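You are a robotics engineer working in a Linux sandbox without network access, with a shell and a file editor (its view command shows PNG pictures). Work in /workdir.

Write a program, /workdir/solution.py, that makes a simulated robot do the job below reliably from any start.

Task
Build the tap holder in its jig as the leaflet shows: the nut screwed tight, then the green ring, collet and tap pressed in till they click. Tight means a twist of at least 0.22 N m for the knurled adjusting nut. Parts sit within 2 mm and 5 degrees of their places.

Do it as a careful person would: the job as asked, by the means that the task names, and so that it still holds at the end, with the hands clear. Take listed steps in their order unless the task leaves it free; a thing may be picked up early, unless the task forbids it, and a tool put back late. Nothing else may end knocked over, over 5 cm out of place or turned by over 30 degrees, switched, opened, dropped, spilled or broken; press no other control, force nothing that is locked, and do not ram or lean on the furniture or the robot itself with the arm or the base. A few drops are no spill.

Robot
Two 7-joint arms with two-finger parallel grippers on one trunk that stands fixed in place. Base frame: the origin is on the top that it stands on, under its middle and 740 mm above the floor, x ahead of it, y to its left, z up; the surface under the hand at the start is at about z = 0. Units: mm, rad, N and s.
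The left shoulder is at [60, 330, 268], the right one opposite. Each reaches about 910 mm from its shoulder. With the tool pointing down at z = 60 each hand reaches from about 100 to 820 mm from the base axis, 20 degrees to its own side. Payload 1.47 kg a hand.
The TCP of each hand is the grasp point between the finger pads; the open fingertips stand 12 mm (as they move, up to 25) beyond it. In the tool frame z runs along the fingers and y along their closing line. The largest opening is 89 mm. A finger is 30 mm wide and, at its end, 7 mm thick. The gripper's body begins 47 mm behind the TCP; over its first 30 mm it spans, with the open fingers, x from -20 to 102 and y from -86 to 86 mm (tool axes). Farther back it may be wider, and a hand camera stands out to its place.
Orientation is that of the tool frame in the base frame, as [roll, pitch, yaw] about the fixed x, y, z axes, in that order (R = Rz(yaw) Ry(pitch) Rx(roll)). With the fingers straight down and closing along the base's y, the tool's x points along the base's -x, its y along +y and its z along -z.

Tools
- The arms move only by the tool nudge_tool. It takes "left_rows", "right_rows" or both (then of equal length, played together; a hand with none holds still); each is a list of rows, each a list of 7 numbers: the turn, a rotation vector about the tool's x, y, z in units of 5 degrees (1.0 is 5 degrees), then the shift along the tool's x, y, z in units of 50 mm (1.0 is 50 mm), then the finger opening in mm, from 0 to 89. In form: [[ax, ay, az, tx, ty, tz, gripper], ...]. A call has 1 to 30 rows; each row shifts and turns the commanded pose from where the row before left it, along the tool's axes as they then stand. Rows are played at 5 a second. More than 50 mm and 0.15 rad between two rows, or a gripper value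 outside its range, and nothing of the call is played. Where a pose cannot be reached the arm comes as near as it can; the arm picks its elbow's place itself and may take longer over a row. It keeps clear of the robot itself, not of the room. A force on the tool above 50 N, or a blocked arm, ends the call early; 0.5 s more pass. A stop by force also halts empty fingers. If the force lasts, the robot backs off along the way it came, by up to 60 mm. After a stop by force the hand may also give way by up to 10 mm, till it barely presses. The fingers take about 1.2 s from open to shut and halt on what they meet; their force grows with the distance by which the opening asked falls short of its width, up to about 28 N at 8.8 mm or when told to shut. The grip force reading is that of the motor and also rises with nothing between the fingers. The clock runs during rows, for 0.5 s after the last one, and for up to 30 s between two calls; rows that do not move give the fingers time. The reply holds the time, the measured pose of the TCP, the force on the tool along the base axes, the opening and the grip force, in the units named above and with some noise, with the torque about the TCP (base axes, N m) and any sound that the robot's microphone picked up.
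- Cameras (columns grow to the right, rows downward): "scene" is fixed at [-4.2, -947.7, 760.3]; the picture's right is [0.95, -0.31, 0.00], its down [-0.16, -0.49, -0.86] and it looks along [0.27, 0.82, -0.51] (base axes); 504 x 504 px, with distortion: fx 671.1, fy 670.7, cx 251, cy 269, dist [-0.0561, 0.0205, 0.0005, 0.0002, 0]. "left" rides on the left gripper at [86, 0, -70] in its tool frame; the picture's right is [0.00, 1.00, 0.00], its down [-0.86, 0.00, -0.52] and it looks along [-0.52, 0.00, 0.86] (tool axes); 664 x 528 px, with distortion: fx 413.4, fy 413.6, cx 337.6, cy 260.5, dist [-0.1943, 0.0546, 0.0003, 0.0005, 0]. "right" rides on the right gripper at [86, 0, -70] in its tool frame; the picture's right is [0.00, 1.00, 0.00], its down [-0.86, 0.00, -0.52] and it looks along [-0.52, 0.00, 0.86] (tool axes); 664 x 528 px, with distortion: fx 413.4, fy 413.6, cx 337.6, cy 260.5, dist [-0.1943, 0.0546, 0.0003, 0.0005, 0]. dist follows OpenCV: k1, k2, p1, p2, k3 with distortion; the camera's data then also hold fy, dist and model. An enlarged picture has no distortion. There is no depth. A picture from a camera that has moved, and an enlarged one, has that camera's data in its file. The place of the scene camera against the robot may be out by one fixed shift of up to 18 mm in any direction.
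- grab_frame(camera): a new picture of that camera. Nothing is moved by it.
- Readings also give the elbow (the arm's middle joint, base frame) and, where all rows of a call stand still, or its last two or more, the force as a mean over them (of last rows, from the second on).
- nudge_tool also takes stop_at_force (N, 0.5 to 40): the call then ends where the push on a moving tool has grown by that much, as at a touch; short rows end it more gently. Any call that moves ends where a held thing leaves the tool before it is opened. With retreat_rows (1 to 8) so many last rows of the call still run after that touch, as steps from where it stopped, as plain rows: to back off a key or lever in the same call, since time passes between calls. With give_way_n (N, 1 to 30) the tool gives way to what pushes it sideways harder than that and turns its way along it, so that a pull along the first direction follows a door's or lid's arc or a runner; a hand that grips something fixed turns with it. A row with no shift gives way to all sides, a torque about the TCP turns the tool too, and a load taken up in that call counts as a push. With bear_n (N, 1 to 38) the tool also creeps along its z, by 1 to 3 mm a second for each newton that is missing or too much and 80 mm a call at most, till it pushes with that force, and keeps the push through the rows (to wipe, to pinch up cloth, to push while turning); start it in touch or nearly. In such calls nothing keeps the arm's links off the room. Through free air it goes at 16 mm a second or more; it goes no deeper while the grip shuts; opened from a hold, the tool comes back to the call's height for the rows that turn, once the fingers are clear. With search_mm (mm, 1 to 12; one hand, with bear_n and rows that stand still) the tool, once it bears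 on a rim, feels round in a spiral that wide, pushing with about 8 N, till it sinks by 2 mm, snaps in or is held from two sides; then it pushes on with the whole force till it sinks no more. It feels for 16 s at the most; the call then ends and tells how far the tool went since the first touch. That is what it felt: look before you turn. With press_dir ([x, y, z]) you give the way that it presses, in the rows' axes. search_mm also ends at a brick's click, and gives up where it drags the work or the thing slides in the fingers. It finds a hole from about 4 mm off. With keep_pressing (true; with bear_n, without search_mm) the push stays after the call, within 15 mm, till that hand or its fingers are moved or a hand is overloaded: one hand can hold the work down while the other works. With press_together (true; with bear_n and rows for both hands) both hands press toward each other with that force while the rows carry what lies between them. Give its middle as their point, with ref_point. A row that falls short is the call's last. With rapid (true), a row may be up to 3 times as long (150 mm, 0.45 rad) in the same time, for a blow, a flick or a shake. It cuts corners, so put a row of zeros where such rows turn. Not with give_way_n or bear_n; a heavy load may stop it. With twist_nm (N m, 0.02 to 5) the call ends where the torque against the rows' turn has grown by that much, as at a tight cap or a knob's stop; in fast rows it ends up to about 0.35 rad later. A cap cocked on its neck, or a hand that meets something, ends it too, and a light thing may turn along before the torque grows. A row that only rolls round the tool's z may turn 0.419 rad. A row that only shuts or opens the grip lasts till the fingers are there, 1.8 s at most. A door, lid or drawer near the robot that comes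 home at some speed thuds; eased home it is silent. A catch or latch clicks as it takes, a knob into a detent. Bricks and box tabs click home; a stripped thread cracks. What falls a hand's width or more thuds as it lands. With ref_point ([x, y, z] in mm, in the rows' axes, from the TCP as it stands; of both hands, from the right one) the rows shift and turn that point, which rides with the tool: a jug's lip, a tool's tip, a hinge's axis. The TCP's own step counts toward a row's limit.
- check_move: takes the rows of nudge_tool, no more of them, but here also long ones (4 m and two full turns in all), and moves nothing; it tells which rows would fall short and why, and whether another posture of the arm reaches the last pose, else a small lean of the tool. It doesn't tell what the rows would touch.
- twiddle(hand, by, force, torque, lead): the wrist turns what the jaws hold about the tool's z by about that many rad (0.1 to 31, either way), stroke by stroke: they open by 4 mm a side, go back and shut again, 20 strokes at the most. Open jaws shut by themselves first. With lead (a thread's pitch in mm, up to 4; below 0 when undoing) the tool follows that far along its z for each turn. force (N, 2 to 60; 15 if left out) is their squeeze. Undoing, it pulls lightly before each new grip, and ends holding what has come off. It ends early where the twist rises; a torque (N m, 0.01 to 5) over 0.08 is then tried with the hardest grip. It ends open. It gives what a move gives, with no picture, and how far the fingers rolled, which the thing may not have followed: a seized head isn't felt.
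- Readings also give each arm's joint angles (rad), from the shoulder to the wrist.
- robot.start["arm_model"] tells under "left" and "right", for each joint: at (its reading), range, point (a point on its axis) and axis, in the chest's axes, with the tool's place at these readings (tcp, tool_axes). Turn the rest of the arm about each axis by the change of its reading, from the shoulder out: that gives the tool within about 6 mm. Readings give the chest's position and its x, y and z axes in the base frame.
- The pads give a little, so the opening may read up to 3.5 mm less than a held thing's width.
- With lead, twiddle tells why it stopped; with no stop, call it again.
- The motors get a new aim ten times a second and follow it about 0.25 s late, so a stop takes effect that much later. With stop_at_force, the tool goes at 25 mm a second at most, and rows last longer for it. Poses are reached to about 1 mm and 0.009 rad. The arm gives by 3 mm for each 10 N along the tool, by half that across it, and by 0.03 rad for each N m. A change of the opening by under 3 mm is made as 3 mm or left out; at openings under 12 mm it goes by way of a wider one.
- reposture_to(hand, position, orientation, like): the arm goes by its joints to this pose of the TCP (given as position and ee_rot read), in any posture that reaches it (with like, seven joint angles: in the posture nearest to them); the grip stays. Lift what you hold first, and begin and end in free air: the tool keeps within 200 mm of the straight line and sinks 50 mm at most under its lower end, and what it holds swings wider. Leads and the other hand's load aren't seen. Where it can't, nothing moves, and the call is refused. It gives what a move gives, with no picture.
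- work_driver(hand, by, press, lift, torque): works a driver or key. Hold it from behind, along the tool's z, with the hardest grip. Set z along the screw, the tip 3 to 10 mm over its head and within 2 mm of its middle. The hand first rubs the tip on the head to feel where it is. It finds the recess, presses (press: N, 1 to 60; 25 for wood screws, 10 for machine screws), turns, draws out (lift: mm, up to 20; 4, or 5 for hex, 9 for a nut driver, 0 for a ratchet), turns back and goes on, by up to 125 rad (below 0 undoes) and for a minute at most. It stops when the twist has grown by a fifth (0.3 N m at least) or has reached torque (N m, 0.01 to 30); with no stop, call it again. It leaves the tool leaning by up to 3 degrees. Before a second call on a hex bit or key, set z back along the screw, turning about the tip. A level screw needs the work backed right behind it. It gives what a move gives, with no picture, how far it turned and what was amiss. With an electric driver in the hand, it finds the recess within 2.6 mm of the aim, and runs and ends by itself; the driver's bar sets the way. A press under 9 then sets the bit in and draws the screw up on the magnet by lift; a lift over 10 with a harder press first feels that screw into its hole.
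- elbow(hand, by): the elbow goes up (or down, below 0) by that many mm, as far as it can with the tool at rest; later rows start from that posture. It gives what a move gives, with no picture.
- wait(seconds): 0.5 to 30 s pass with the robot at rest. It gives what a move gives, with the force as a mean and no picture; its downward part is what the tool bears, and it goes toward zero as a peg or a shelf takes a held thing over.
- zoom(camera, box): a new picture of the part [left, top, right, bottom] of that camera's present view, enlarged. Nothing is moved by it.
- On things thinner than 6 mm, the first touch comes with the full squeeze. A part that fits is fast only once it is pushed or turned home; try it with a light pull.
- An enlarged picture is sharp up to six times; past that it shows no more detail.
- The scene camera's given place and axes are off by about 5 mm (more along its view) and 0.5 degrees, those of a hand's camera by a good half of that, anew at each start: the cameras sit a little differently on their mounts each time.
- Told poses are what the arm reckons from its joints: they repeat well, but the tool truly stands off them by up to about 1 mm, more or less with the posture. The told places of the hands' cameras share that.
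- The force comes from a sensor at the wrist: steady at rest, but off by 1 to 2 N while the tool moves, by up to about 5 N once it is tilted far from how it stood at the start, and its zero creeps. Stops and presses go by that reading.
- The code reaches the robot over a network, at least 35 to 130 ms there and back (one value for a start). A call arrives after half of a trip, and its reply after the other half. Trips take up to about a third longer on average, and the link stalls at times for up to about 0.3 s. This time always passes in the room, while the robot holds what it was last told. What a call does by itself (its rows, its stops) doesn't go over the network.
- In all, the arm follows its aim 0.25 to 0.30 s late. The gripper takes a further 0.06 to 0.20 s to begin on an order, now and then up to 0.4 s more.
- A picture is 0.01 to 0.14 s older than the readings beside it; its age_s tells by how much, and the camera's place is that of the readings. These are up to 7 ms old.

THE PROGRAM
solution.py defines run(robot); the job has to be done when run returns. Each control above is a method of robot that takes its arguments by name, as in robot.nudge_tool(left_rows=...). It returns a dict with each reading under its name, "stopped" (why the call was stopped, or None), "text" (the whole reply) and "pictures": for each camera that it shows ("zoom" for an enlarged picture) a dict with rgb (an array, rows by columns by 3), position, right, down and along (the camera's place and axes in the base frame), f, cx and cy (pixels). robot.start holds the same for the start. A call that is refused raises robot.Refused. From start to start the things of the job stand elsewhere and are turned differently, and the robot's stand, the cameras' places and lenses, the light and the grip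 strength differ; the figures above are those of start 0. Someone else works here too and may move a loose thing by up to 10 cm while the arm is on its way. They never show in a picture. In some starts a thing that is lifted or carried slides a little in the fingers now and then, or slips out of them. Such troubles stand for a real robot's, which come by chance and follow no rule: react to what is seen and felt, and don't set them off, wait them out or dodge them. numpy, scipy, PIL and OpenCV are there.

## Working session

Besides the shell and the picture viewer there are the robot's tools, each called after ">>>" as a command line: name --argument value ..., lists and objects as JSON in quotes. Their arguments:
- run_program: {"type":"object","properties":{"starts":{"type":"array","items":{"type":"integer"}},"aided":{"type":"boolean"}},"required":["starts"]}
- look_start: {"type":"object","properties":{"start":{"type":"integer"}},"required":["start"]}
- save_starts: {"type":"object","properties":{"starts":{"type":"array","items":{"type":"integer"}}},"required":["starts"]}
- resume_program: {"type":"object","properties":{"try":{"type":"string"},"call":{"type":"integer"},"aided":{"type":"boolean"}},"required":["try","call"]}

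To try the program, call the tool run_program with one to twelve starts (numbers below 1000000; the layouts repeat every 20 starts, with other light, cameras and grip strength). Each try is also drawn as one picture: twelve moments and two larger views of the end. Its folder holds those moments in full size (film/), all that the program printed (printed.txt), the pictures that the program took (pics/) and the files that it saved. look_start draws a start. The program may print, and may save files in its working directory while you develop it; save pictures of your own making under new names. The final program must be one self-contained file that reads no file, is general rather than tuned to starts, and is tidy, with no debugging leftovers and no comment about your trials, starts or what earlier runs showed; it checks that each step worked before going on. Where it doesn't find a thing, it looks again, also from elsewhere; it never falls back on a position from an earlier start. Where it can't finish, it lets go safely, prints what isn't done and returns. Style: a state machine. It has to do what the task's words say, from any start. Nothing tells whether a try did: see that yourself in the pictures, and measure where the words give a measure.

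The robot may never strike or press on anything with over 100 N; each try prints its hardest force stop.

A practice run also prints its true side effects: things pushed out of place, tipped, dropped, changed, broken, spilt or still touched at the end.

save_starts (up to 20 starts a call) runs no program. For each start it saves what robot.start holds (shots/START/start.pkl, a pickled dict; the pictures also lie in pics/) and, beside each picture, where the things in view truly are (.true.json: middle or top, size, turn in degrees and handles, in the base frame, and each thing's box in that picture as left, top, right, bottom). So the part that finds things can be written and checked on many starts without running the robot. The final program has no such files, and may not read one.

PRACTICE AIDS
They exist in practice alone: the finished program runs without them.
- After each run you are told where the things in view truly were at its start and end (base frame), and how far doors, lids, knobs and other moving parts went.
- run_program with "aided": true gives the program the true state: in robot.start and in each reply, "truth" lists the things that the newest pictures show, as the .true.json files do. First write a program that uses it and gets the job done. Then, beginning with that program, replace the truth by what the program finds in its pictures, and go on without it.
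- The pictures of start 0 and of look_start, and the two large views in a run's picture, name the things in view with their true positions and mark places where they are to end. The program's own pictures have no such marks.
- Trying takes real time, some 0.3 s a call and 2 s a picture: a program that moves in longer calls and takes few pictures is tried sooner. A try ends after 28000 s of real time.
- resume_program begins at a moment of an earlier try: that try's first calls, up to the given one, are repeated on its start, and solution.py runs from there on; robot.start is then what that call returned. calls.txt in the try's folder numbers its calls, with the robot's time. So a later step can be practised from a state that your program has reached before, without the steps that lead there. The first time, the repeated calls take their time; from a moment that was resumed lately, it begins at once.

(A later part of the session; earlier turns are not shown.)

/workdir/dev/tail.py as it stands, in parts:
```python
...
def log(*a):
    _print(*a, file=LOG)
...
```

```bash
cd /workdir && cat > dev/sm.sh <<'E'
#!/bin/bash
# sm.sh run 'from' : states, fits and messages only
f=$(ls -d /workdir/runs/$1* | head -1)/log.txt
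sed -n "/$2/,\$p" $f | grep -v "^    #\|^    look\|^      fit\|^        \|find_furn\|take_stock\|OFF" | sed -e 's/\[ */[/g' -e 's/  */ /g' -e 's/ real .*//' -e 's/ clock [0-9]*//' | cut -c1-${W:-140} | head -${N:-60}
E
chmod +x dev/sm.sh; grep -h PLAN runs/033_*/log.txt; N=22 dev/sm.sh 033_start145 'DROP wave'; echo; N=70 dev/sm.sh 033_start146 'DROP tap'
```

```text
PLAN {0: None, 1: 2, 8: 0, 12: 2, 7: 1}
PLAN {0: None, 1: 2, 8: 0, 12: 2, 7: 1}
PLAN {0: None, 1: 2, 8: 0, 12: 2, 7: 1}
PLAN {0: None, 1: 2, 8: 0, 12: 2, 7: 1}
PLAN {0: None, 1: 2, 8: 0, 12: 2, 7: 1}
PLAN {0: None, 1: 2, 8: 0, 12: 2, 7: 1}
PLAN {0: None, 1: 2, 8: 0, 12: 2, 7: 1}
PLAN {0: None, 1: 2, 8: 0, 12: 2, 7: 1}
 DROP wave spring [307.2 77. 168.3]
 !! insert: the part left the fingers
== RECOVER wave spring call 369 tries 2
== FIND wave spring call 371 tries 3
 make_out wave spring [312.9 84.9 2.2] ax[0. -0. 1.] (0.90 0.94) t0.8
 make_out slip washer [248.7 80.5 21.6] ax[-0. -0. 1.] (0.87 0.93) t0.8
== GRASP wave spring call 381 tries 3
 grasp None t3.4
== FIND wave spring call 381 tries 4
 make_out wave spring [313.3 84.3 1.4] ax[-0.01 0.02 1. ] (0.79 0.95) t0.8
 make_out slip washer [248.8 79.9 20.9] ax[0. -0. 1.] (0.79 0.89) t0.7
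== GRASP wave spring call 393 tries 4
 grasp None t2.0
== FIND wave spring call 393 tries 5
 make_out wave spring [313. 84.9 1.9] ax[0. -0. 1.] (0.89 0.94) t0.8
 make_out slip washer [248.7 80.5 21.1] ax[-0.01 -0. 1. ] (0.88 0.94) t0.7
== GRASP wave spring call 404 tries 5
 grasp None t2.5
== FIND wave spring call 404 tries 6
 make_out wave spring [313.3 84.3 2. ] ax[-0. 0.02 1. ] (0.80 0.96) t0.9
 make_out slip washer [248.9 80. 21.5] ax[0. -0. 1.] (0.79 0.92) t0.7
== GRASP wave spring call 417 tries 6

 DROP tap [350. -0.6 260. ]
 !! insert: the part left the fingers
== RECOVER tap call 705 tries 2
== FIND tap call 707 tries 3
 make_out None t1.1
 !! the tap isn't where it seemed to be
 spot tap None t1.1
== FIND tap call 716 tries 4
== SURVEY tap call 716 tries 5
== TAKE_STOCK tap call 730 tries 5
 spot tap tap [387.5 -159.8 4.9] ax[-0.42 -0.9 0.05] (0.60 0.70) t1.7
== FIND tap call 730 tries 6
 make_out tap [388. -158.8 4.4] ax[-0.46 -0.89 0.04] (0.42 0.64) t0.7
== GRASP tap call 740 tries 6
 grasp [375.6 -183. 26.8] r[0. 2.2 62.9] lean 90 hold [-70.5 0. 21.4] open 28 w 12 cost 16.4 t0.1
== SET_DOWN tap call 752 tries 6
 hold [-70.8 -0.58 20.51] [1. -0. 0.01] was [-70.82 0. 21.34] [1. 0. -0.] [0.59 0.36 0.28 0.22 0.6 0.43 0.46 0.3 0.28]
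 carry True t0.1
 hold [-70.8 -0.43 20.98] [1. 0. 0.01] was [-70.8 -0.58 20.51] [1. -0. 0.01] [0.62 0.32 0.38 0.29 0.62 0.51 0.47 0.3 ]
== FIND tap call 761 tries 7
 make_out tap [455.4 -237.3 2.7] ax[0.51 -0.86 0.08] (0.46 0.62) t0.6
== GRASP tap call 772 tries 7
 grasp [473.7 -268.5 27.2] r[-0. -4.7 -59.5] lean 90 hold [80.5 0. 21.4] open 28 w 12 cost 18.9 t0.1
== SET_DOWN tap call 784 tries 7
 hold [80.81 -0.08 16.55] [-1. -0. 0.07] was [80.99 0. 21.42] [-1. 0. -0.] [0.63 0.5 0.64 0.31 0.44 0.64 0.34 0.59 0.64 0.41]
 carry True t0.1
 hold [80.61 -0.14 15.15] [-1. -0. 0.09] was [80.81 -0.08 16.55] [-1. -0. 0.07] [0.61 0.46 0.59 0.31 0.36 0.61 0.41 0.59 0.61 0.42]
== FIND tap call 793 tries 8
 make_out tap [455. -234.4 4.2] ax[0.5 -0.87 0.05] (0.56 0.59) t0.7
== GRASP tap call 804 tries 8
 grasp [468.3 -257.7 27. ] r[0. 3.1 119.8] lean 90 hold [-70.5 0. 21.4] open 28 w 12 cost 16.4 t0.1
== SET_DOWN tap call 816 tries 8
 hold [-70.69 -0.61 20.17] [1. 0. 0.02] was [-70.65 0. 21.44] [1. 0. -0.] [0.55 0.37 0.25 0.23 0.57 0.4 0.51 0.41 0.3 ]
 carry True t0.1
 hold [-70.73 -0.46 20.31] [1. 0. 0.02] was [-70.69 -0.61 20.17] [1. 0. 0.02] [0.63 0.24 0.37 0.31 0.65 0.48 0.48 0.34 0.28]
== FIND tap call 825 tries 9
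 make_out tap [455.8 -236.7 2.8] ax[0.5 -0.86 0.1 ] (0.46 0.61) t0.7
== GRASP tap call 836 tries 9
 grasp [471.3 -263.2 27.3] r[-0. -5.7 -59.6] lean 90 hold [75.5 0. 21.4] open 28 w 12 cost 17.6 t0.1
== SET_DOWN tap call 848 tries 9
 hold [75.93 -0.14 18.57] [-1. -0. 0.05] was [75.81 0. 21.57] [-1. 0. -0.] [0.56 0.45 0.56 0.35 0.4 0.69 0.41 0.53 0.46 0.41]
 carry True t0.1
 hold [75.96 -0.01 15.86] [-1. -0.01 0.09] was [75.93 -0.14 18.57] [-1. -0. 0.05] [0.59 0.44 0.63 0.38 0.29 0.66 0.45 0.4 0.5 0.4 ]
== FIND tap call 857 tries 10
 make_out tap [455.1 -233.7 5.9] ax[0.48 -0.88 -0.02] (0.51 0.63) t0.7
== GRASP tap call 868 tries 10
 grasp [468.6 -258.7 26.8] r[0. -1. 118.4] lean 90 hold [-70.5 0. 21.4] open 28 w 12 cost 16.3 t0.1
== SET_DOWN tap call 880 tries 10
 hold [-70.4 -0.6 24. ] [1. 0. -0.04] was [-70.36 0. 21.58] [1. 0. -0.] [0.51 0.41 0.31 0.22 0.54 0.52 0.53 0.31 0.28]
 carry True t0.1
 hold [-70.44 -0.3 23.73] [1. 0. -0.04] was [-70.4 -0.6 24. ] [1. 0. -0.04] [0.63 0.44 0.26 0.33 0.63 0.39 0.51 0.24 0.21]
== FIND tap call 889 tries 11
 make_out tap [454.3 -236.4 3.1] ax[0.51 -0.85 0.08] (0.47 0.63) t0.6
== GRASP tap call 900 tries 11
 grasp [472.9 -267.3 27.5] r[0. 4.7 121. ] lean 90 hold [-80.5 0. 21.4] open 28 w 12 cost 18.9 t0.1
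== SET_DOWN tap call 912 tries 11
 hold [-81.14 -0.65 20.19] [1. 0. 0.01] was [-81.14 0. 21.06] [1. 0. -0.] [0.47 0.29 0.25 0.15 0.54 0.3 0.43 0.21 0.32]
 carry True t0.1
 hold [-81.09 -0.15 17.67] [1. 0. 0.04] was [-81.14 -0.65 20.19] [1. 0. 0.01] [0.59 0.22 0.24 0.31 0.12 0.59 0.41 0.28 0.22]
== FIND tap call 921 tries 12
mounts [(array([-1.88, -0.14, 6.83]), array([0.12, 0.05, 0.08])), (array([-0.38, 1.04, -2.16]), array([0.19, 0.18, -0.01]))]
```

```bash
cd /workdir && wc -l src/* && cat src/00_head* src/10_geometry* src/20_things*
```

```text
   14 src/00_head.py
  228 src/10_geometry.py
  104 src/20_things.py
  348 src/30_vision.py
  227 src/40_arm.py
  151 src/50_bench.py
  228 src/55_planner.py
  506 src/60_job.py
 1806 total
"""Builds the tap holder in its jig. Lengths are in mm, angles in rad, forces in N."""

from copy import copy
from dataclasses import dataclass
from enum import Enum, auto
from functools import cache
from itertools import islice

import cv2
import numpy as np
from scipy.optimize import least_squares
from scipy.spatial import KDTree
from scipy.spatial.transform import Rotation

# ---------------------------------------------------------------- geometry

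X, Y, Z = np.eye(3)
deg = np.radians


def unit(v):
    v = np.asarray(v, float)
    return v / np.maximum(np.linalg.norm(v, axis=-1, keepdims=True), 1e-12)


def turn(axis, angle):
    return Rotation.from_rotvec(np.multiply.outer(angle, axis)).as_matrix()


def frame(R=np.eye(3), p=(0, 0, 0)):
    T = np.zeros(np.shape(p)[:-1] + (4, 4))
    T[..., :3, :3], T[..., :3, 3], T[..., 3, 3] = R, p, 1
    return T


def flat(x, y, z=0.0, yaw=0.0):
    """The pose of a thing that stands level."""
    return frame(turn(Z, yaw), (x, y, z))


def shifted(T, by):
    return frame(T[:3, :3], T[:3, 3] + by)


def raised(T, height):
    return shifted(T, Z * max(height - T[2, 3], 0))


def about(origin, R):
    """A rotation round a point."""
    return frame(R, origin - R @ origin)


def apply(T, p):
    return np.einsum("...ij,...j->...i", T[..., :3, :3], p) + T[..., :3, 3]


def wrap(angle, period=2 * np.pi):
    return (angle + period / 2) % period - period / 2


def heading(v):
    return np.arctan2(v[1], v[0])


def level(angle):
    return np.array([np.cos(angle), np.sin(angle), 0.0])


def angle_between(u, v):
    return np.arccos(np.clip(unit(u) @ unit(v), -1, 1))


def swing(u, v):
    """The shortest rotation that takes direction u to direction v."""
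    return turn(unit(np.cross(u, v)), angle_between(u, v))


def rotation_between(A, B):
    """The rotation vector, in A's axes, that takes pose A's axes to pose B's."""
    return Rotation.from_matrix(A[:3, :3].T @ B[:3, :3]).as_rotvec()


def angle_from(A, B):
    return np.linalg.norm(rotation_between(A, B))


def between(A, B, step, sweep):
    """Poses on the straight way from A to B, at most `step` and `sweep` apart; B is the last."""
    spin, shift = rotation_between(A, B), B[:3, 3] - A[:3, 3]
    count = int(np.ceil(max(np.linalg.norm(shift) / step, np.linalg.norm(spin) / sweep, 0.5)))
    shares = np.arange(1, count + 1) / count
    return list(frame(A[:3, :3] @ turn(spin, shares), A[:3, 3] + np.outer(shares, shift)))


def grid(*axes):
    return np.stack([g.ravel() for g in np.meshgrid(*axes, indexing="ij")], -1)


def span(low, high, step):
    return np.linspace(low, high, int(np.ceil((high - low) / step)) + 1)


def segment(a, b, step):
    """Points along a straight edge, and their tangents."""
    count = max(int(np.linalg.norm(b - a) / step), 1)
    return a + np.outer((np.arange(count) + 0.5) / count, b - a), np.tile(unit(b - a), (count, 1))


def some(count, *arrays):
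    """At most `count` rows of the arrays, spread evenly."""
    keep = np.random.default_rng(0).permutation(len(arrays[0]))[:count]
    return [a[keep] for a in arrays]


class Turned:
    """A solid of revolution round an upright axis; its profile of (r, z) rises on the outside."""

    def __init__(self, colour, profile, at=(0, 0)):
        self.colour, self.profile, self.at = colour, np.array(profile, float), np.array([*at, 0.0])
        self.low = self.profile[:, 1].min() - 1
        corners = (self.profile - (0, self.low)) * 10
        table = np.zeros((int(corners[:, 1].max()) + 10, int(corners[:, 0].max()) + 10), np.uint8)
        cv2.fillPoly(table, [corners.round().astype(np.int32)], 1)
        self.table = cv2.erode(table, np.ones((3, 3), np.uint8)).astype(bool)

    def contains(self, p):
        r = np.hypot(p[..., 0] - self.at[0], p[..., 1] - self.at[1])
        rows, columns = self.table.shape
        row = np.clip((p[..., 2] - self.low) * 10 + 0.5, 0, rows - 1).astype(int)
        return self.table[row, np.minimum(r * 10 + 0.5, columns - 1).astype(int)]

    def circle(self, r, z, step):
        a = span(0, 2 * np.pi, step / max(r, 0.1))[1:]
        return self.at + np.c_[r * np.cos(a), r * np.sin(a), z + 0 * a], np.c_[-np.sin(a), np.cos(a), 0 * a]

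    def edges(self, eye, step):
        """The rims, and the sides as they show from the eye."""
        away, bearing = np.hypot(*(eye - self.at)[:2]), heading(eye - self.at)
        for (r, z), (r2, z2) in zip(self.profile, np.roll(self.profile, -1, 0)):
            if r > 0:
                yield self.circle(r, z, step)
            if r == r2 and 0 < r < away and z2 > z + 2:
                for side in (1, -1):
                    foot = self.at + r * level(bearing + side * np.arccos(r / away))
                    yield segment(foot + z * Z, foot + z2 * Z, step)

    def surface(self, step, rims=True):
        for a, b in zip(self.profile, np.roll(self.profile, -1, 0)):
            for r, z in np.vstack([segment(a, b, step)[0]] + [a] * rims):
                yield self.circle(r, z, step)[0]


class Box:
    """A block along the axes of `at`; `blunt` mm of its upright corners are rounded off."""

    def __init__(self, colour, x, y, z, blunt=0.0, at=np.eye(4)):
        self.low, self.high = np.sort([x, y, z]).T.astype(float)
        self.colour, self.blunt, self.at = colour, blunt, at

    def outside(self, p):
        p = (p - self.at[:3, 3]) @ self.at[:3, :3]
        return np.maximum(self.low - p, p - self.high)

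    def contains(self, p):
        return self.outside(p).max(-1) < -0.15

    def corners(self):
        return apply(self.at, grid(*zip(self.low, self.high)))

    def edges(self, eye, step):
        corners = self.corners()
        for i in range(8):
            for bit in (4, 2) if self.blunt else (4, 2, 1):
                if not i & bit:
                    a, b = corners[i], corners[i | bit]
                    yield segment(a + unit(b - a) * self.blunt, b - unit(b - a) * self.blunt, step)

    def surface(self, step, rims=True):
        p = grid(*(span(a, b, step) for a, b in zip(self.low, self.high)))
        faces = ((p == self.low) | (p == self.high)).sum(1)
        yield apply(self.at, p[faces >= 1 if rims else faces == 1])


class Shape:
    """A rigid thing made of solids; its true edges stray from theirs by about `rough`."""

    def __init__(self, *solids, rough=0.16):
        self.solids, self.rough = solids, rough
        low, high = self.cloud(10.0).min(0), self.cloud(10.0).max(0)
        self.height, self.size, self.middle = high[2], max(high - low), Z * high[2] / 2
        self.stoutness = min(2 * (high - low)[0] / high[2], 1)
        self.round = all(isinstance(s, Turned) and not s.at.any() for s in solids)

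    @cache
    def cloud(self, step):
        return np.vstack([p for solid in self.solids for p in solid.surface(step)])

    @cache
    def core(self):
        """Points spread through the inside."""
        cloud = self.cloud(10.0)
        points = np.random.default_rng(0).uniform(cloud.min(0), cloud.max(0), (600, 3))
        return points[self.contains(points)]

    def contains(self, points):
        return np.any([solid.contains(points) for solid in self.solids], 0)

    def hides(self, points, eye):
        """Whether the shape stands between each point and the eye."""
        steps = np.cumsum(np.linspace(0.3, max(self.size / 40, 2), 70))
        return self.contains(points[:, None] + unit(eye - points)[:, None] * steps[:, None]).any(1)

    def edges(self, eye, count):
        """Points and tangents of the edges that show from the eye."""
        step = self.size * 6 / count
        edges = (edge for solid in self.solids for edge in solid.edges(eye, step))
        points, tangents = map(np.vstack, zip(*edges))
        seen = ~self.hides(points, eye)
        return some(count, points[seen], tangents[seen])

    def patches(self, eye, count):
        """Points of the faces that show from the eye, and their colours."""
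        faces = [(p, s.colour) for s in self.solids for p in s.surface(self.size / 20, rims=False)]
        points, colours = some(count * 8, np.vstack([p for p, _ in faces]),
                               np.concatenate([np.full(len(p), colour) for p, colour in faces]))
        seen = ~self.hides(points, eye)
        return points[seen][:count], colours[seen][:count]

    @cache
    def marks(self, bearing, slope, distance):
        """A few edges and patches, as they show from an eye that stands so from the middle."""
        eye = self.middle + distance * (np.cos(slope) * level(bearing) + np.sin(slope) * Z)
        return *self.edges(eye, 56), *self.patches(eye, 16)


def rod(colour, radius, low, high, at=(0, 0)):
    return Turned(colour, [(0, low), (radius, low), (radius, high), (0, high)], at)


def tube(colour, outer, inner, low, high, at=(0, 0)):
    return Turned(colour, [(inner, low), (outer, low), (outer, high), (inner, high)], at)


# ---------------------------------------------------------------- the things of the job

MAT, PALE, STEEL, SHINY, DARK, COPPER, GOLD, RED, BLUE, GREEN = range(10)


@dataclass(frozen=True)
class Grip:
    """A stretch of a part's axis where it may be gripped, and its width there."""
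    low: float
    high: float
    width: float

    @property
    def middle(self):
        return Z * (self.low + self.high) / 2


@dataclass(frozen=True)
class Kind:
    """A sort of part. Its own z is its axis, from the end that goes in first."""
    name: str
    shape: Shape
    colour: int         # that marks it out
    mark: float         # where along its axis it has that colour
    grips: tuple        # the first is the one to fit it by; another serves to get it out of a tight spot
    leans: tuple        # the angles from upright, in degrees, at which it may lie about

    @property
    def width(self):
        return self.grips[0].width

    @property
    def is_ring(self):
        return self.shape.height < self.width / 2


def ring(name, colour, outer, top, chamfer=0.0, bottom=0.0, rough=0.16):
    inner, c = 11.95, chamfer
    corners = [(inner + c, bottom), (outer - c, bottom), (outer, bottom + c), (outer, top - c),
               (outer - c, top), (inner + c, top), (inner, top - c), (inner, bottom + c)]
    shape = Shape(Turned(colour, corners if c else corners[::2]), rough=rough)
    return Kind(name, shape, colour, top / 2, (Grip(0, top + bottom, 2 * outer),), (0, 14, 28, 42, 58, 74, 90))


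FRICTION_DISC = ring("friction disc", COPPER, 22.0, 3.9, chamfer=0.5)
DRIVE_RING = ring("drive ring", SHINY, 24.4, 9.1, rough=0.45)
PRESSURE_PLATE = ring("pressure plate", GOLD, 23.45, 4.9, chamfer=0.55)
WAVE_SPRING = ring("wave spring", BLUE, 21.0, 4.1, bottom=1.2, rough=0.3)
SLIP_WASHER = ring("slip washer", RED, 21.95, 2.9, chamfer=0.5)
NUT = ring("adjusting nut", DARK, 21.97, 12.0, rough=0.2)
GREEN_RING = ring("green ring", GREEN, 17.5, 9.8, chamfer=0.55)
BODY = Kind("holder body", Shape(
    Turned(SHINY, [(0, 0), (13.3, 0), (15.6, 1.9), (15.6, 31.2), (0, 31.2)]),
    Turned(DARK, [(0, 31.2), (24.4, 31.2), (24.4, 37.4), (23.8, 38), (0, 38)]),
    Turned(SHINY, [(0, 38), (11.65, 38), (11.65, 93.6), (10.4, 96), (8.9, 96), (8, 93.4), (8, 76), (0, 76)])),
    DARK, 35, (Grip(41, 93, 23.3), Grip(2, 30, 31.2)), (0, 60, 74, 90, 103, 180))
COLLET = Kind("collet", Shape(
    Turned(SHINY, [(0, 0), (6.3, 0), (7.68, 2), (7.68, 17), (0, 17)]),
    Turned(SHINY, [(0, 17), (11, 17), (11, 28.5), (10.5, 29), (5.8, 29), (4.7, 27.9), (4.7, 17.5), (0, 17.5)])),
    SHINY, 16, (Grip(17, 29, 22.0), Grip(2, 16, 15.4)), (0, 25, 55, 77, 90, 115, 180))
TAP = Kind("tap", Shape(
    rod(SHINY, 4.5, 0, 57.9), Turned(GOLD, [(0, 57.9), (5.85, 57.9), (5.85, 83), (4.85, 85), (0, 85)])),
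    GOLD, 71, (Grip(58, 83, 11.7), Grip(15, 55, 9.0)), (0, 75, 89, 104))
PLAINEST_FIRST = [BODY, SLIP_WASHER, WAVE_SPRING, GREEN_RING, FRICTION_DISC, PRESSURE_PLATE, TAP, NUT, DRIVE_RING,
                  COLLET]
KIND_OF = {kind.shape: kind for kind in PLAINEST_FIRST}

SHAFT_END = Shape(Turned(SHINY, [(0, 70), (11.65, 70), *BODY.shape.solids[2].profile[2:]]))
JIG = Shape(
    Box(STEEL, (-45, 45), (-60, 60), (0, 9), blunt=5), Box(STEEL, (-44, 44), (-59, 59), (1, 10), blunt=5),
    Turned(STEEL, [(15.9, 10), (30, 10), (30, 37.4), (29.4, 38), (17.3, 38), (15.9, 36.6)]),
    *(rod(DARK, 5.35, 9, 10.2, (34 * x, 49 * y)) for x, y in grid((1, -1), (1, -1))),
    *(Box(DARK, (5.5 * x, 14.35 * x), (17.25 * y, 25.95 * y), (38, 46)) for x, y in grid((1, -1), (1, -1))))


@dataclass(frozen=True)
class Board:
    """A board's shape, bare and with its parts on it, and the places made for these."""
    bare: Shape
    full: Shape
    stations: list


def board(stations, *fixtures):
    pedestal = [(0, 10), (17, 10), (17, 20), (10.3, 20), (10.3, 25), (0, 25)]
    rings = [(kind, place[:2]) for kind, place in stations if kind.is_ring]
    solids = [Box(PALE, (-115, 115), (-75, 75), (0, 10), blunt=8), *fixtures]
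    solids += [Turned(STEEL, pedestal, at) for _, at in rings]
    stock = [Turned(kind.colour, kind.shape.solids[0].profile + (0, 20), at) for kind, at in rings]
    return Board(Shape(*solids), Shape(*solids, *stock), stations)


BOARDS = [
    board([(FRICTION_DISC, (-76, -38, 20)), (FRICTION_DISC, (-76, 38, 20)), (DRIVE_RING, (0, -38, 20)),
           (WAVE_SPRING, (0, 38, 20)), (SLIP_WASHER, (76, 38, 20))], tube(STEEL, 21.3, 17.7, 10, 20.7, (76, -38))),
    board([(NUT, (-76, -38, 20)), (PRESSURE_PLATE, (0, -38, 20)), (WAVE_SPRING, (76, -38, 20)), (TAP, (76, 38, 10))],
          rod(STEEL, 10.5, 10, 15, (-76, 38)), tube(STEEL, 13, 8.6, 10, 25, (0, 38)),
          tube(STEEL, 11, 5.6, 10, 31.5, (76, 38)))]
LEAFLET = Shape(Box(PALE, (-210, 210), (0, 301), (-11, 0), at=frame(turn(X, deg(60.2)), (0, -97.3, 5.5))),
                Box(PALE, (-210, 210), (0, 260), (0, 12), at=frame(turn(X, deg(100)), (0, 96, 0))), rough=1.5)
# The robot's fixed parts, with the room that it keeps round its arms' columns.
TRUNK = Shape(rod(PALE, 55, 0, 700), *(rod(PALE, 66, 0, 320, (60, y)) for y in (330, -330)))
```

```bash
cd /workdir && cat src/30_vision*
```

```text
# ---------------------------------------------------------------- seeing

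LENS = frame(np.array([[0, 1, 0], [-0.8563, 0, -0.5165], [-0.5165, 0, 0.8563]]).T, (86, 0, -70))

# Tints as log(red / green) and log(blue / green), taken from grey.
TINTS = {MAT: (-0.24, -0.10), COPPER: (0.38, -0.27), GOLD: (0.22, -0.71), RED: (1.05, -0.07),
         BLUE: (-0.47, 0.54), GREEN: (-0.74, -0.43)}


def tint_and_light(rgb):
    c = np.log(np.asarray(rgb, np.float32) + 6)
    return c[..., ::2] - c[..., 1:2], c.mean(-1)


def ramp(x, zero, one):
    return np.clip((x - zero) / (one - zero), 0, 1)


def gradients(rgb):
    """The edge strength of each pixel, and the same as a complex number at twice the edge's angle."""
    image = cv2.GaussianBlur(np.sqrt(rgb.astype(np.float32) / 255), (0, 0), 0.6)
    slope = (cv2.Sobel(image, -1, 1, 0) + 1j * cv2.Sobel(image, -1, 0, 1)) / 8
    return (abs(slope) ** 2).sum(-1), -(slope ** 2).sum(-1)


class Camera:
    """A hand's camera: its lens, how it truly sits on its mount, and its colour cast."""

    def __init__(self, picture):
        self.f, self.centre = picture["f"], np.array([picture["cx"], picture["cy"]])
        self.size, self.barrel = np.array(picture["rgb"].shape[1::-1]), picture["dist"][0]
        self.mount = np.eye(4)
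        tint, light = tint_and_light(cv2.blur(picture["rgb"], (5, 5)))
        on_mat = tint.mean(-1) < -0.11
        self.grey, self.light = np.median(tint[on_mat], 0) - TINTS[MAT], np.median(light[on_mat])

    def box(self, tool, target, radius):
        if target is None:
            return [0, 0, *self.size.tolist()]
        p = apply(np.linalg.inv(tool @ LENS @ self.mount), target)
        u = p[:2] / p[2]
        half = np.minimum(self.f * radius / p[2] * self.size / self.size[1], self.size / 2)
        middle = np.clip(self.centre + self.f * u * (1 + self.barrel * min(u @ u, 0.6)), half, self.size - half)
        return np.r_[middle - half, middle + half].round().astype(int).tolist()

    def colours(self, rgb):
        """How well each pixel goes with each colour, from 0 to 1."""
        tint, light = tint_and_light(rgb)
        tint, maps = tint - self.grey, {}
        for colour, pure in TINTS.items():
            strength = np.clip(tint @ pure / np.dot(pure, pure), 0.75, 1.3 if colour == MAT else 1.7)
            miss = np.linalg.norm(tint - strength[..., None] * pure, axis=-1)
            maps[colour] = ramp(miss / (0.05 + 0.16 * np.linalg.norm(pure)), 1.6, 0.8)
        on_mat = maps[MAT] > 0.9
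        light = light - (np.median(light[on_mat]) if on_mat.mean() > 0.1 else self.light)
        grey = ramp(np.linalg.norm(tint, axis=-1), 0.28, 0.16) * (1 - maps[MAT])
        maps[PALE] = grey * ramp(light, 0.2, 0.45)
        maps[STEEL] = grey * ramp(light, -1.2, -0.7) * (1 - 0.7 * maps[PALE])
        maps[SHINY] = grey
        maps[DARK] = ramp(light, -0.3, -0.8) * ramp(np.linalg.norm(tint, axis=-1), 0.4, 0.25) * (1 - maps[MAT])
        return np.float32([maps[colour] for colour in sorted(maps)])


class View:
    """One picture from a hand, and what it tells about shapes in given poses."""

    def __init__(self, picture, camera, tool, opening):
        axes = np.array([picture["right"], picture["down"], picture["along"]]).T
        self.told = frame(Rotation.from_matrix(axes).as_matrix(), picture["position"])
        self.camera, self.tool, self.opening, self.rgb = camera, tool, opening, picture["rgb"]
        self.f, self.centre = picture["f"], np.array([picture["cx"], picture["cy"]])
        self.size = np.array(self.rgb.shape[1::-1])
        strength, edge = gradients(self.rgb)
        self.edge = np.dstack([edge.real, edge.imag]).astype(np.float32)
        self.faint = max(12 * np.median(strength), 4e-5)
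        self.fingers = np.zeros(self.rgb.shape[:2], np.float32)
        for block in fingers(opening + 2, opening - 1)[:6]:
            cv2.fillConvexPoly(self.fingers, self.outline(apply(tool, block.corners())), 1)
        self.colours_count = self.edges_count = 1 - self.fingers
        self.streaks_count, self.scaled = False, {}

    @property
    def pose(self):
        return self.told @ self.camera.mount

    @property
    def eye(self):
        return self.pose[:3, 3]

    def project(self, points):
        p = (points - self.eye) @ self.pose[:3, :3]
        return p[..., :2] / np.maximum(p[..., 2:], 5) * self.f + self.centre

    def outline(self, points):
        return cv2.convexHull(self.project(points).clip(-3000, 3000).astype(np.int32))

    def apart_from(self, things, colour):
        """This view, less what could be taken for a part of the colour. On a low flat top of such a colour,
        the colour counts only where there are edges."""
        known, rims, tops = np.zeros((3, *self.fingers.shape), np.float32)
        for thing in things:
            band = 3 + int((2 + 0.02 * thing.shape.size) * self.f / np.linalg.norm(thing.centre - self.eye))
            for solid in thing.shape.solids:
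                if colour in (solid.colour, SHINY) or thing.shape in (LEAFLET, TRUNK):
                    points = apply(thing.pose, np.vstack(list(solid.surface(12.0))))
                    outline, low = self.outline(points), points[:, 2].max() < 10.1
                    cv2.fillConvexPoly(tops if low else known, outline, 1)
                    cv2.polylines(rims if low else known, [outline], True, 1, band)
        view = copy(self)
        view.edges_count, view.scaled = self.edges_count * (1 - known) * (1 - rims), {}
        busy = cv2.GaussianBlur(np.linalg.norm(self.edge, axis=-1) * view.edges_count, (0, 0), 5)
        view.colours_count = self.colours_count * (1 - known) * np.where(tops + rims, ramp(busy, 2e-4, 1.2e-3), 1)
        return view

    def with_streaks(self):
        """This view, with polished steel told by its streaks; close up, it mirrors the mat as much as it is grey."""
        view = copy(self)
        view.streaks_count, view.scaled = True, {}
        return view

    def bearings(self, points, tangents):
        """The directions of edges in the picture, as complex numbers."""
        return unit(self.project(points + 0.01 * tangents) - self.project(points)) @ (1, 1j)

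    def shows(self, points, screens=()):
        """Whether each point is in the picture, and neither behind a finger nor behind one of the screens."""
        pixel = self.project(points)
        column, row = pixel.clip(0, self.size - 1).astype(int).T
        past_fingers = (abs(apply(np.linalg.inv(self.tool), points)[:, 1]) < self.opening / 2 + 0.3) | (
            self.fingers[row, column] == 0)
        shown = ((pixel > 3) & (pixel < self.size - 4)).all(1) & past_fingers
        for thing in screens:
            shown[shown] = ~thing.hides(points[shown], self.eye)
        return shown

    def maps(self, grain, place):
        """The picture's scale, edge directions and colours, coarse enough for errors of `grain` at the place."""
        depth = max((place - self.eye) @ self.pose[:3, 2], 50)
        level_of_detail = min(round(3 * np.log2(2.5 / grain * depth / self.f)), 0)
        if level_of_detail not in self.scaled:
            scale = 2 ** (level_of_detail / 3)
            rgb = cv2.resize(self.rgb, None, fx=scale, fy=scale, interpolation=cv2.INTER_AREA)
            colours_count, edges_count = (cv2.resize(mask, rgb.shape[1::-1], interpolation=cv2.INTER_NEAREST)
                                          for mask in (self.colours_count, self.edges_count))
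            colours, (strength, edge) = self.camera.colours(rgb), gradients(rgb)
            if self.streaks_count:
                busy = ramp(cv2.GaussianBlur(strength, (0, 0), 2), 2e-4, 1.5e-3)
                colours[SHINY] = np.maximum(0.4 * colours[SHINY], busy * (0.7 + 0.3 * colours[SHINY]))
            strength, real, imag = (cv2.GaussianBlur(a, (0, 0), 1.0) for a in (strength, edge.real, edge.imag))
            directions = np.float32([real, imag] / (strength + 1.2e-4))
            layers = np.vstack([colours * colours_count, directions * edges_count])
            self.scaled[level_of_detail] = scale, np.pad(layers, ((0, 0), (1, 1), (1, 1)))
        return self.scaled[level_of_detail]

    def sampler(self, places, offsets, grain):
        """A function that reads layers of the maps at each offset from each place."""
        scale, layers = self.maps(grain, places.mean(0))
        rows, columns = layers.shape[1:]
        lens = self.pose[:3, :3] @ np.array([[self.f * scale, 0, 0], [0, self.f * scale, 0],
                                             [*(self.centre + 0.5) * scale + 1, 1]])
        a, b = np.float32((places - self.eye) @ lens).T, np.float32(offsets @ lens).T
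        near = 1 / np.maximum(a[2, :, None] + b[2], 5)
        column = ((a[0, :, None] + b[0]) * near).clip(0, columns - 1).astype(np.int32)
        row = ((a[1, :, None] + b[1]) * near).clip(0, rows - 1).astype(np.int32)
        at = row * columns + column
        return lambda layer, which: layers.take(at[:, which] + np.int32(layer) * (rows * columns))

    def score(self, shape, attitude, places, grain):
        """How well the picture goes with the shape in this attitude at each of the places."""
        place, R = places.mean(0), attitude[:3, :3]
        eye = (self.eye - place - attitude[:3, 3]) @ R - shape.middle
        bearing = heading(eye) if shape.round else round(heading(eye) * 3) / 3
        marks = shape.marks(0 if shape.round else bearing, round(np.arcsin(unit(eye)[2]) * 12) / 12,
                            1.5 ** round(np.log(np.linalg.norm(eye)) / np.log(1.5)))
        if shape.round:
            R = R @ turn(Z, bearing)
        points, tangents, patches, colours = marks
        offsets, count = np.vstack([points, patches]) @ R.T + attitude[:3, 3], len(points)
        doubled = self.bearings(place + offsets[:count], tangents @ R.T) ** 2 / count
        read = self.sampler(places, offsets, grain)
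        edges = read(-2, slice(count)) @ doubled.real + read(-1, slice(count)) @ doubled.imag
        return edges + 0.4 * read(colours, slice(count, None)).mean(1)

    def tinted(self, colour, places, radius):
        """The share of the picture round each place that has this colour."""
        around = grid(*[np.linspace(-radius, radius, 7)] * 2, [0])
        return self.sampler(places, around, 2.5)(colour, slice(None)).mean(1)

    def match(self, points, tangents, reach):
        """Looks across each edge of a shape for edges in the picture. Gives, in mm at the point: the
        direction across, the distances to the best few edges, their strengths, and a pixel's size."""
        pixel, across = self.project(points), self.bearings(points, tangents) * 1j
        grain = (points - self.eye) @ self.pose[:3, 2] / self.f
        steps = span(-1, 1, 0.5 / (reach / grain.mean() + 2.5)) * (reach / grain.mean() + 2.5)
        path = (pixel @ (1, 1j))[:, None] + across[:, None] * steps
        edge = cv2.remap(self.edge, np.float32(path.real), np.float32(path.imag), cv2.INTER_CUBIC) @ (1, 1j)
        along = np.maximum((edge * -across[:, None].conj() ** 2).real, 0)
        power = along ** 3 / (abs(edge) ** 2 + 1e-18)
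        before, here, after = power[:, :-2], power[:, 1:-1], power[:, 2:]
        peaks = np.where((here >= before) & (here > after), here / (here + self.faint), 0)
        exact = steps[1:-1] + (steps[1] - steps[0]) * np.clip(
            (after - before) / (4 * here - 2 * before - 2 * after + 1e-12), -0.5, 0.5)
        best = np.argsort(-peaks * np.exp(-(steps[1:-1] / steps[-1]) ** 2), 1)[:, :6]
        normal = np.c_[across.real, across.imag]
        inward = np.c_[normal, -(normal * (pixel - self.centre)).sum(1) / self.f] @ self.pose[:3, :3].T
        return inward, np.take_along_axis(exact, best, 1) * grain[:, None], np.take_along_axis(peaks, best, 1), grain


@dataclass(eq=False)
class Thing:
    """A shape in a pose, and how well the pictures went with that."""
    shape: Shape
    pose: np.ndarray
    outline: float = 0.0
    colour: float = 0.0

    @property
    def quality(self):
        return lead_over_chance(self) + 0.4 * self.colour

    @property
    def centre(self):
        return apply(self.pose, self.shape.middle)

    @property
    def axis(self):
        return self.pose[:3, 2]

    def cloud(self, step):
        return apply(self.pose, self.shape.cloud(step))

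    def hides(self, points, eye):
        own = np.linalg.inv(self.pose)
        return self.shape.hides(apply(own, points), apply(own, eye))


def search(views, shape, attitudes, places, grain):
    """For each attitude and each cell of the places, the pose that goes best with the views, after its score."""
    if not len(places):
        return
    cell = 0.3 * min(np.linalg.norm(view.eye - places.mean(0)) for view in views)
    cells = np.unique(((places - places.min(0)) // cell) @ (1, 100, 10000), return_inverse=True)[1]
    for spots in (places[cells == i] for i in range(cells.max() + 1)):
        shown = np.array([view.shows(spots + attitudes[0][:3, 3]) for view in views])
        for attitude in attitudes if shown.any() else ():
            score = sum(view.score(shape, attitude, spots, grain) * s for view, s in zip(views, shown) if s.any())
            score = score / (shown.sum(0) + 0.3)
            yield score.max(), shifted(attitude, spots[score.argmax()])


def best_few(shape, scored, count):
    """The poses with the best scores, of those that differ from each other."""
    poses, probes = [], np.array([[0, 0, 0], [0, 0, shape.size], [shape.size / 2 * (not shape.round), 0, 0]])
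    for _, pose in sorted(scored, key=lambda s: -s[0])[:400]:
        if all(abs(apply(pose, probes) - apply(other, probes)).max() > shape.size * 0.3 for other in poses):
            poses.append(pose)
    return poses[:count]


def showing(views, place):
    return [view for view in views if view.shows(place[None])[0]]


def nudged(origin, axes, change):
    return shifted(about(origin, turn(axes @ change[3:], 1.0)), axes @ change[:3])


def align(views, shape, pose, spread, reach, axes=np.eye(3), pivot=None, screens=()):
    """Fits the shape's edges to those in the views. `spread` tells how far the pose may be out, in three
    shifts along the axes and three turns round the pivot, which is a point of the shape or else its middle."""
    thing, total = Thing(shape, pose), np.zeros(6)
    for stage in (1.0, 0.6, 0.3):
        parts, outlines = [], []
        origin = thing.centre if pivot is None else apply(thing.pose, pivot)
        for view in views:
            points, tangents = shape.edges(apply(np.linalg.inv(thing.pose), view.eye), 300)
            worth = np.where(abs(tangents[:, 2]) > 0.9, shape.stoutness, 1)
            points, tangents = apply(thing.pose, points), tangents @ thing.pose[:3, :3].T
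            shown = view.shows(points, screens)
            outlines.append(max(worth[shown].sum(), 0.6 * worth.sum()))
            if shown.sum() > 10:
                inward, gaps, strengths, grain = view.match(points[shown], tangents[shown], reach * stage)
                levers = np.c_[inward @ axes, np.cross(points[shown] - origin, inward) @ axes]
                fine = np.maximum(0.7 * grain, shape.rough + 0.09 * (len(views) > 1))
                parts.append((levers * spread, gaps, strengths, fine, worth[shown]))
        if not parts:
            return thing
        rows, gaps, strengths, fine, worth = map(np.concatenate, zip(*parts))
        change = np.zeros(6)
        for share in np.linspace(0.6, 0.25 if stage > 0.5 else 0.0, 6):
            width = np.maximum(reach * stage * share, fine)
            pull = strengths * np.exp(-0.5 * ((gaps - (rows @ change)[:, None]) / width[:, None]) ** 2)
            weight = pull.sum(1) / (pull.sum(1) + 0.25) / width ** 2 / 4
            wanted = (pull * gaps).sum(1) / (pull.sum(1) + 1e-9)
            change = np.linalg.solve(rows.T @ (rows * weight[:, None]) + np.eye(6),
                                     rows.T @ (weight * wanted) - total)
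        total += change
        pull = strengths * np.exp(-0.5 * ((gaps - (rows @ change)[:, None]) / (1.5 * fine[:, None])) ** 2)
        thing = Thing(shape, nudged(origin, axes, change * spread) @ thing.pose,
                      pull.max(1) @ worth / sum(outlines))
    thing.colour = np.mean([colour_share(view, thing, screens) for view in views])
    return thing


def colour_share(view, thing, screens):
    """How well the thing's faces have their colours in the view."""
    points, colours = thing.shape.patches(apply(np.linalg.inv(thing.pose), view.eye), 80)
    points = apply(thing.pose, points)
    shown = view.shows(points, screens)
    if not shown.any():
        return 0.0
    place = thing.centre[None]
    return view.sampler(place, points[shown] - place, 1.0)(colours[shown], slice(None)).mean()


def lead_over_chance(thing):
    """How much more of a thing's outline shows than chance would give; bare steel is easily mistaken."""
    steel = {COLLET.shape: 0.52, DRIVE_RING.shape: 0.33 + 0.27 * ramp(abs(thing.axis[2]), 0.99, 0.8)}
    return thing.outline - steel.get(thing.shape, 0.42)


def is_sure(thing):
    return thing is not None and lead_over_chance(thing) > 0 and thing.colour > (0.2 if thing.outline > 0.55 else 0.35)


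def fit_mount(views, thing):
    """Sets the camera's mount so that its views agree on where a level thing stands; gives the thing."""
    probes, seen = some(12, thing.shape.cloud(10.0))[0], {}
    for view in views:
        fit = align([view], thing.shape, thing.pose, [8, 8, 4, 0.01, 0.01, 0.05], 12)
        fit = align([view], thing.shape, fit.pose, [2, 2, 3, 0.01, 0.01, 0.02], 3)
        if is_sure(fit):
            seen[view] = view.project(apply(fit.pose, probes))
    if len(seen) < 4:
        return None

    def placed(change):
        views[0].camera.mount = nudged(np.zeros(3), np.eye(3), change[:6] * np.repeat([2.5, 0.005], 3))
        return Thing(thing.shape, thing.pose @ flat(*change[6:8], 0, change[8]))

    def misfit(change):
        points = apply(placed(change).pose, probes)
        return np.r_[change[:6], np.ravel([(view.project(points) - pixels) / view.f / 0.006
                                           for view, pixels in seen.items()])]

    return placed(least_squares(misfit, np.zeros(9), loss="soft_l1").x)
```

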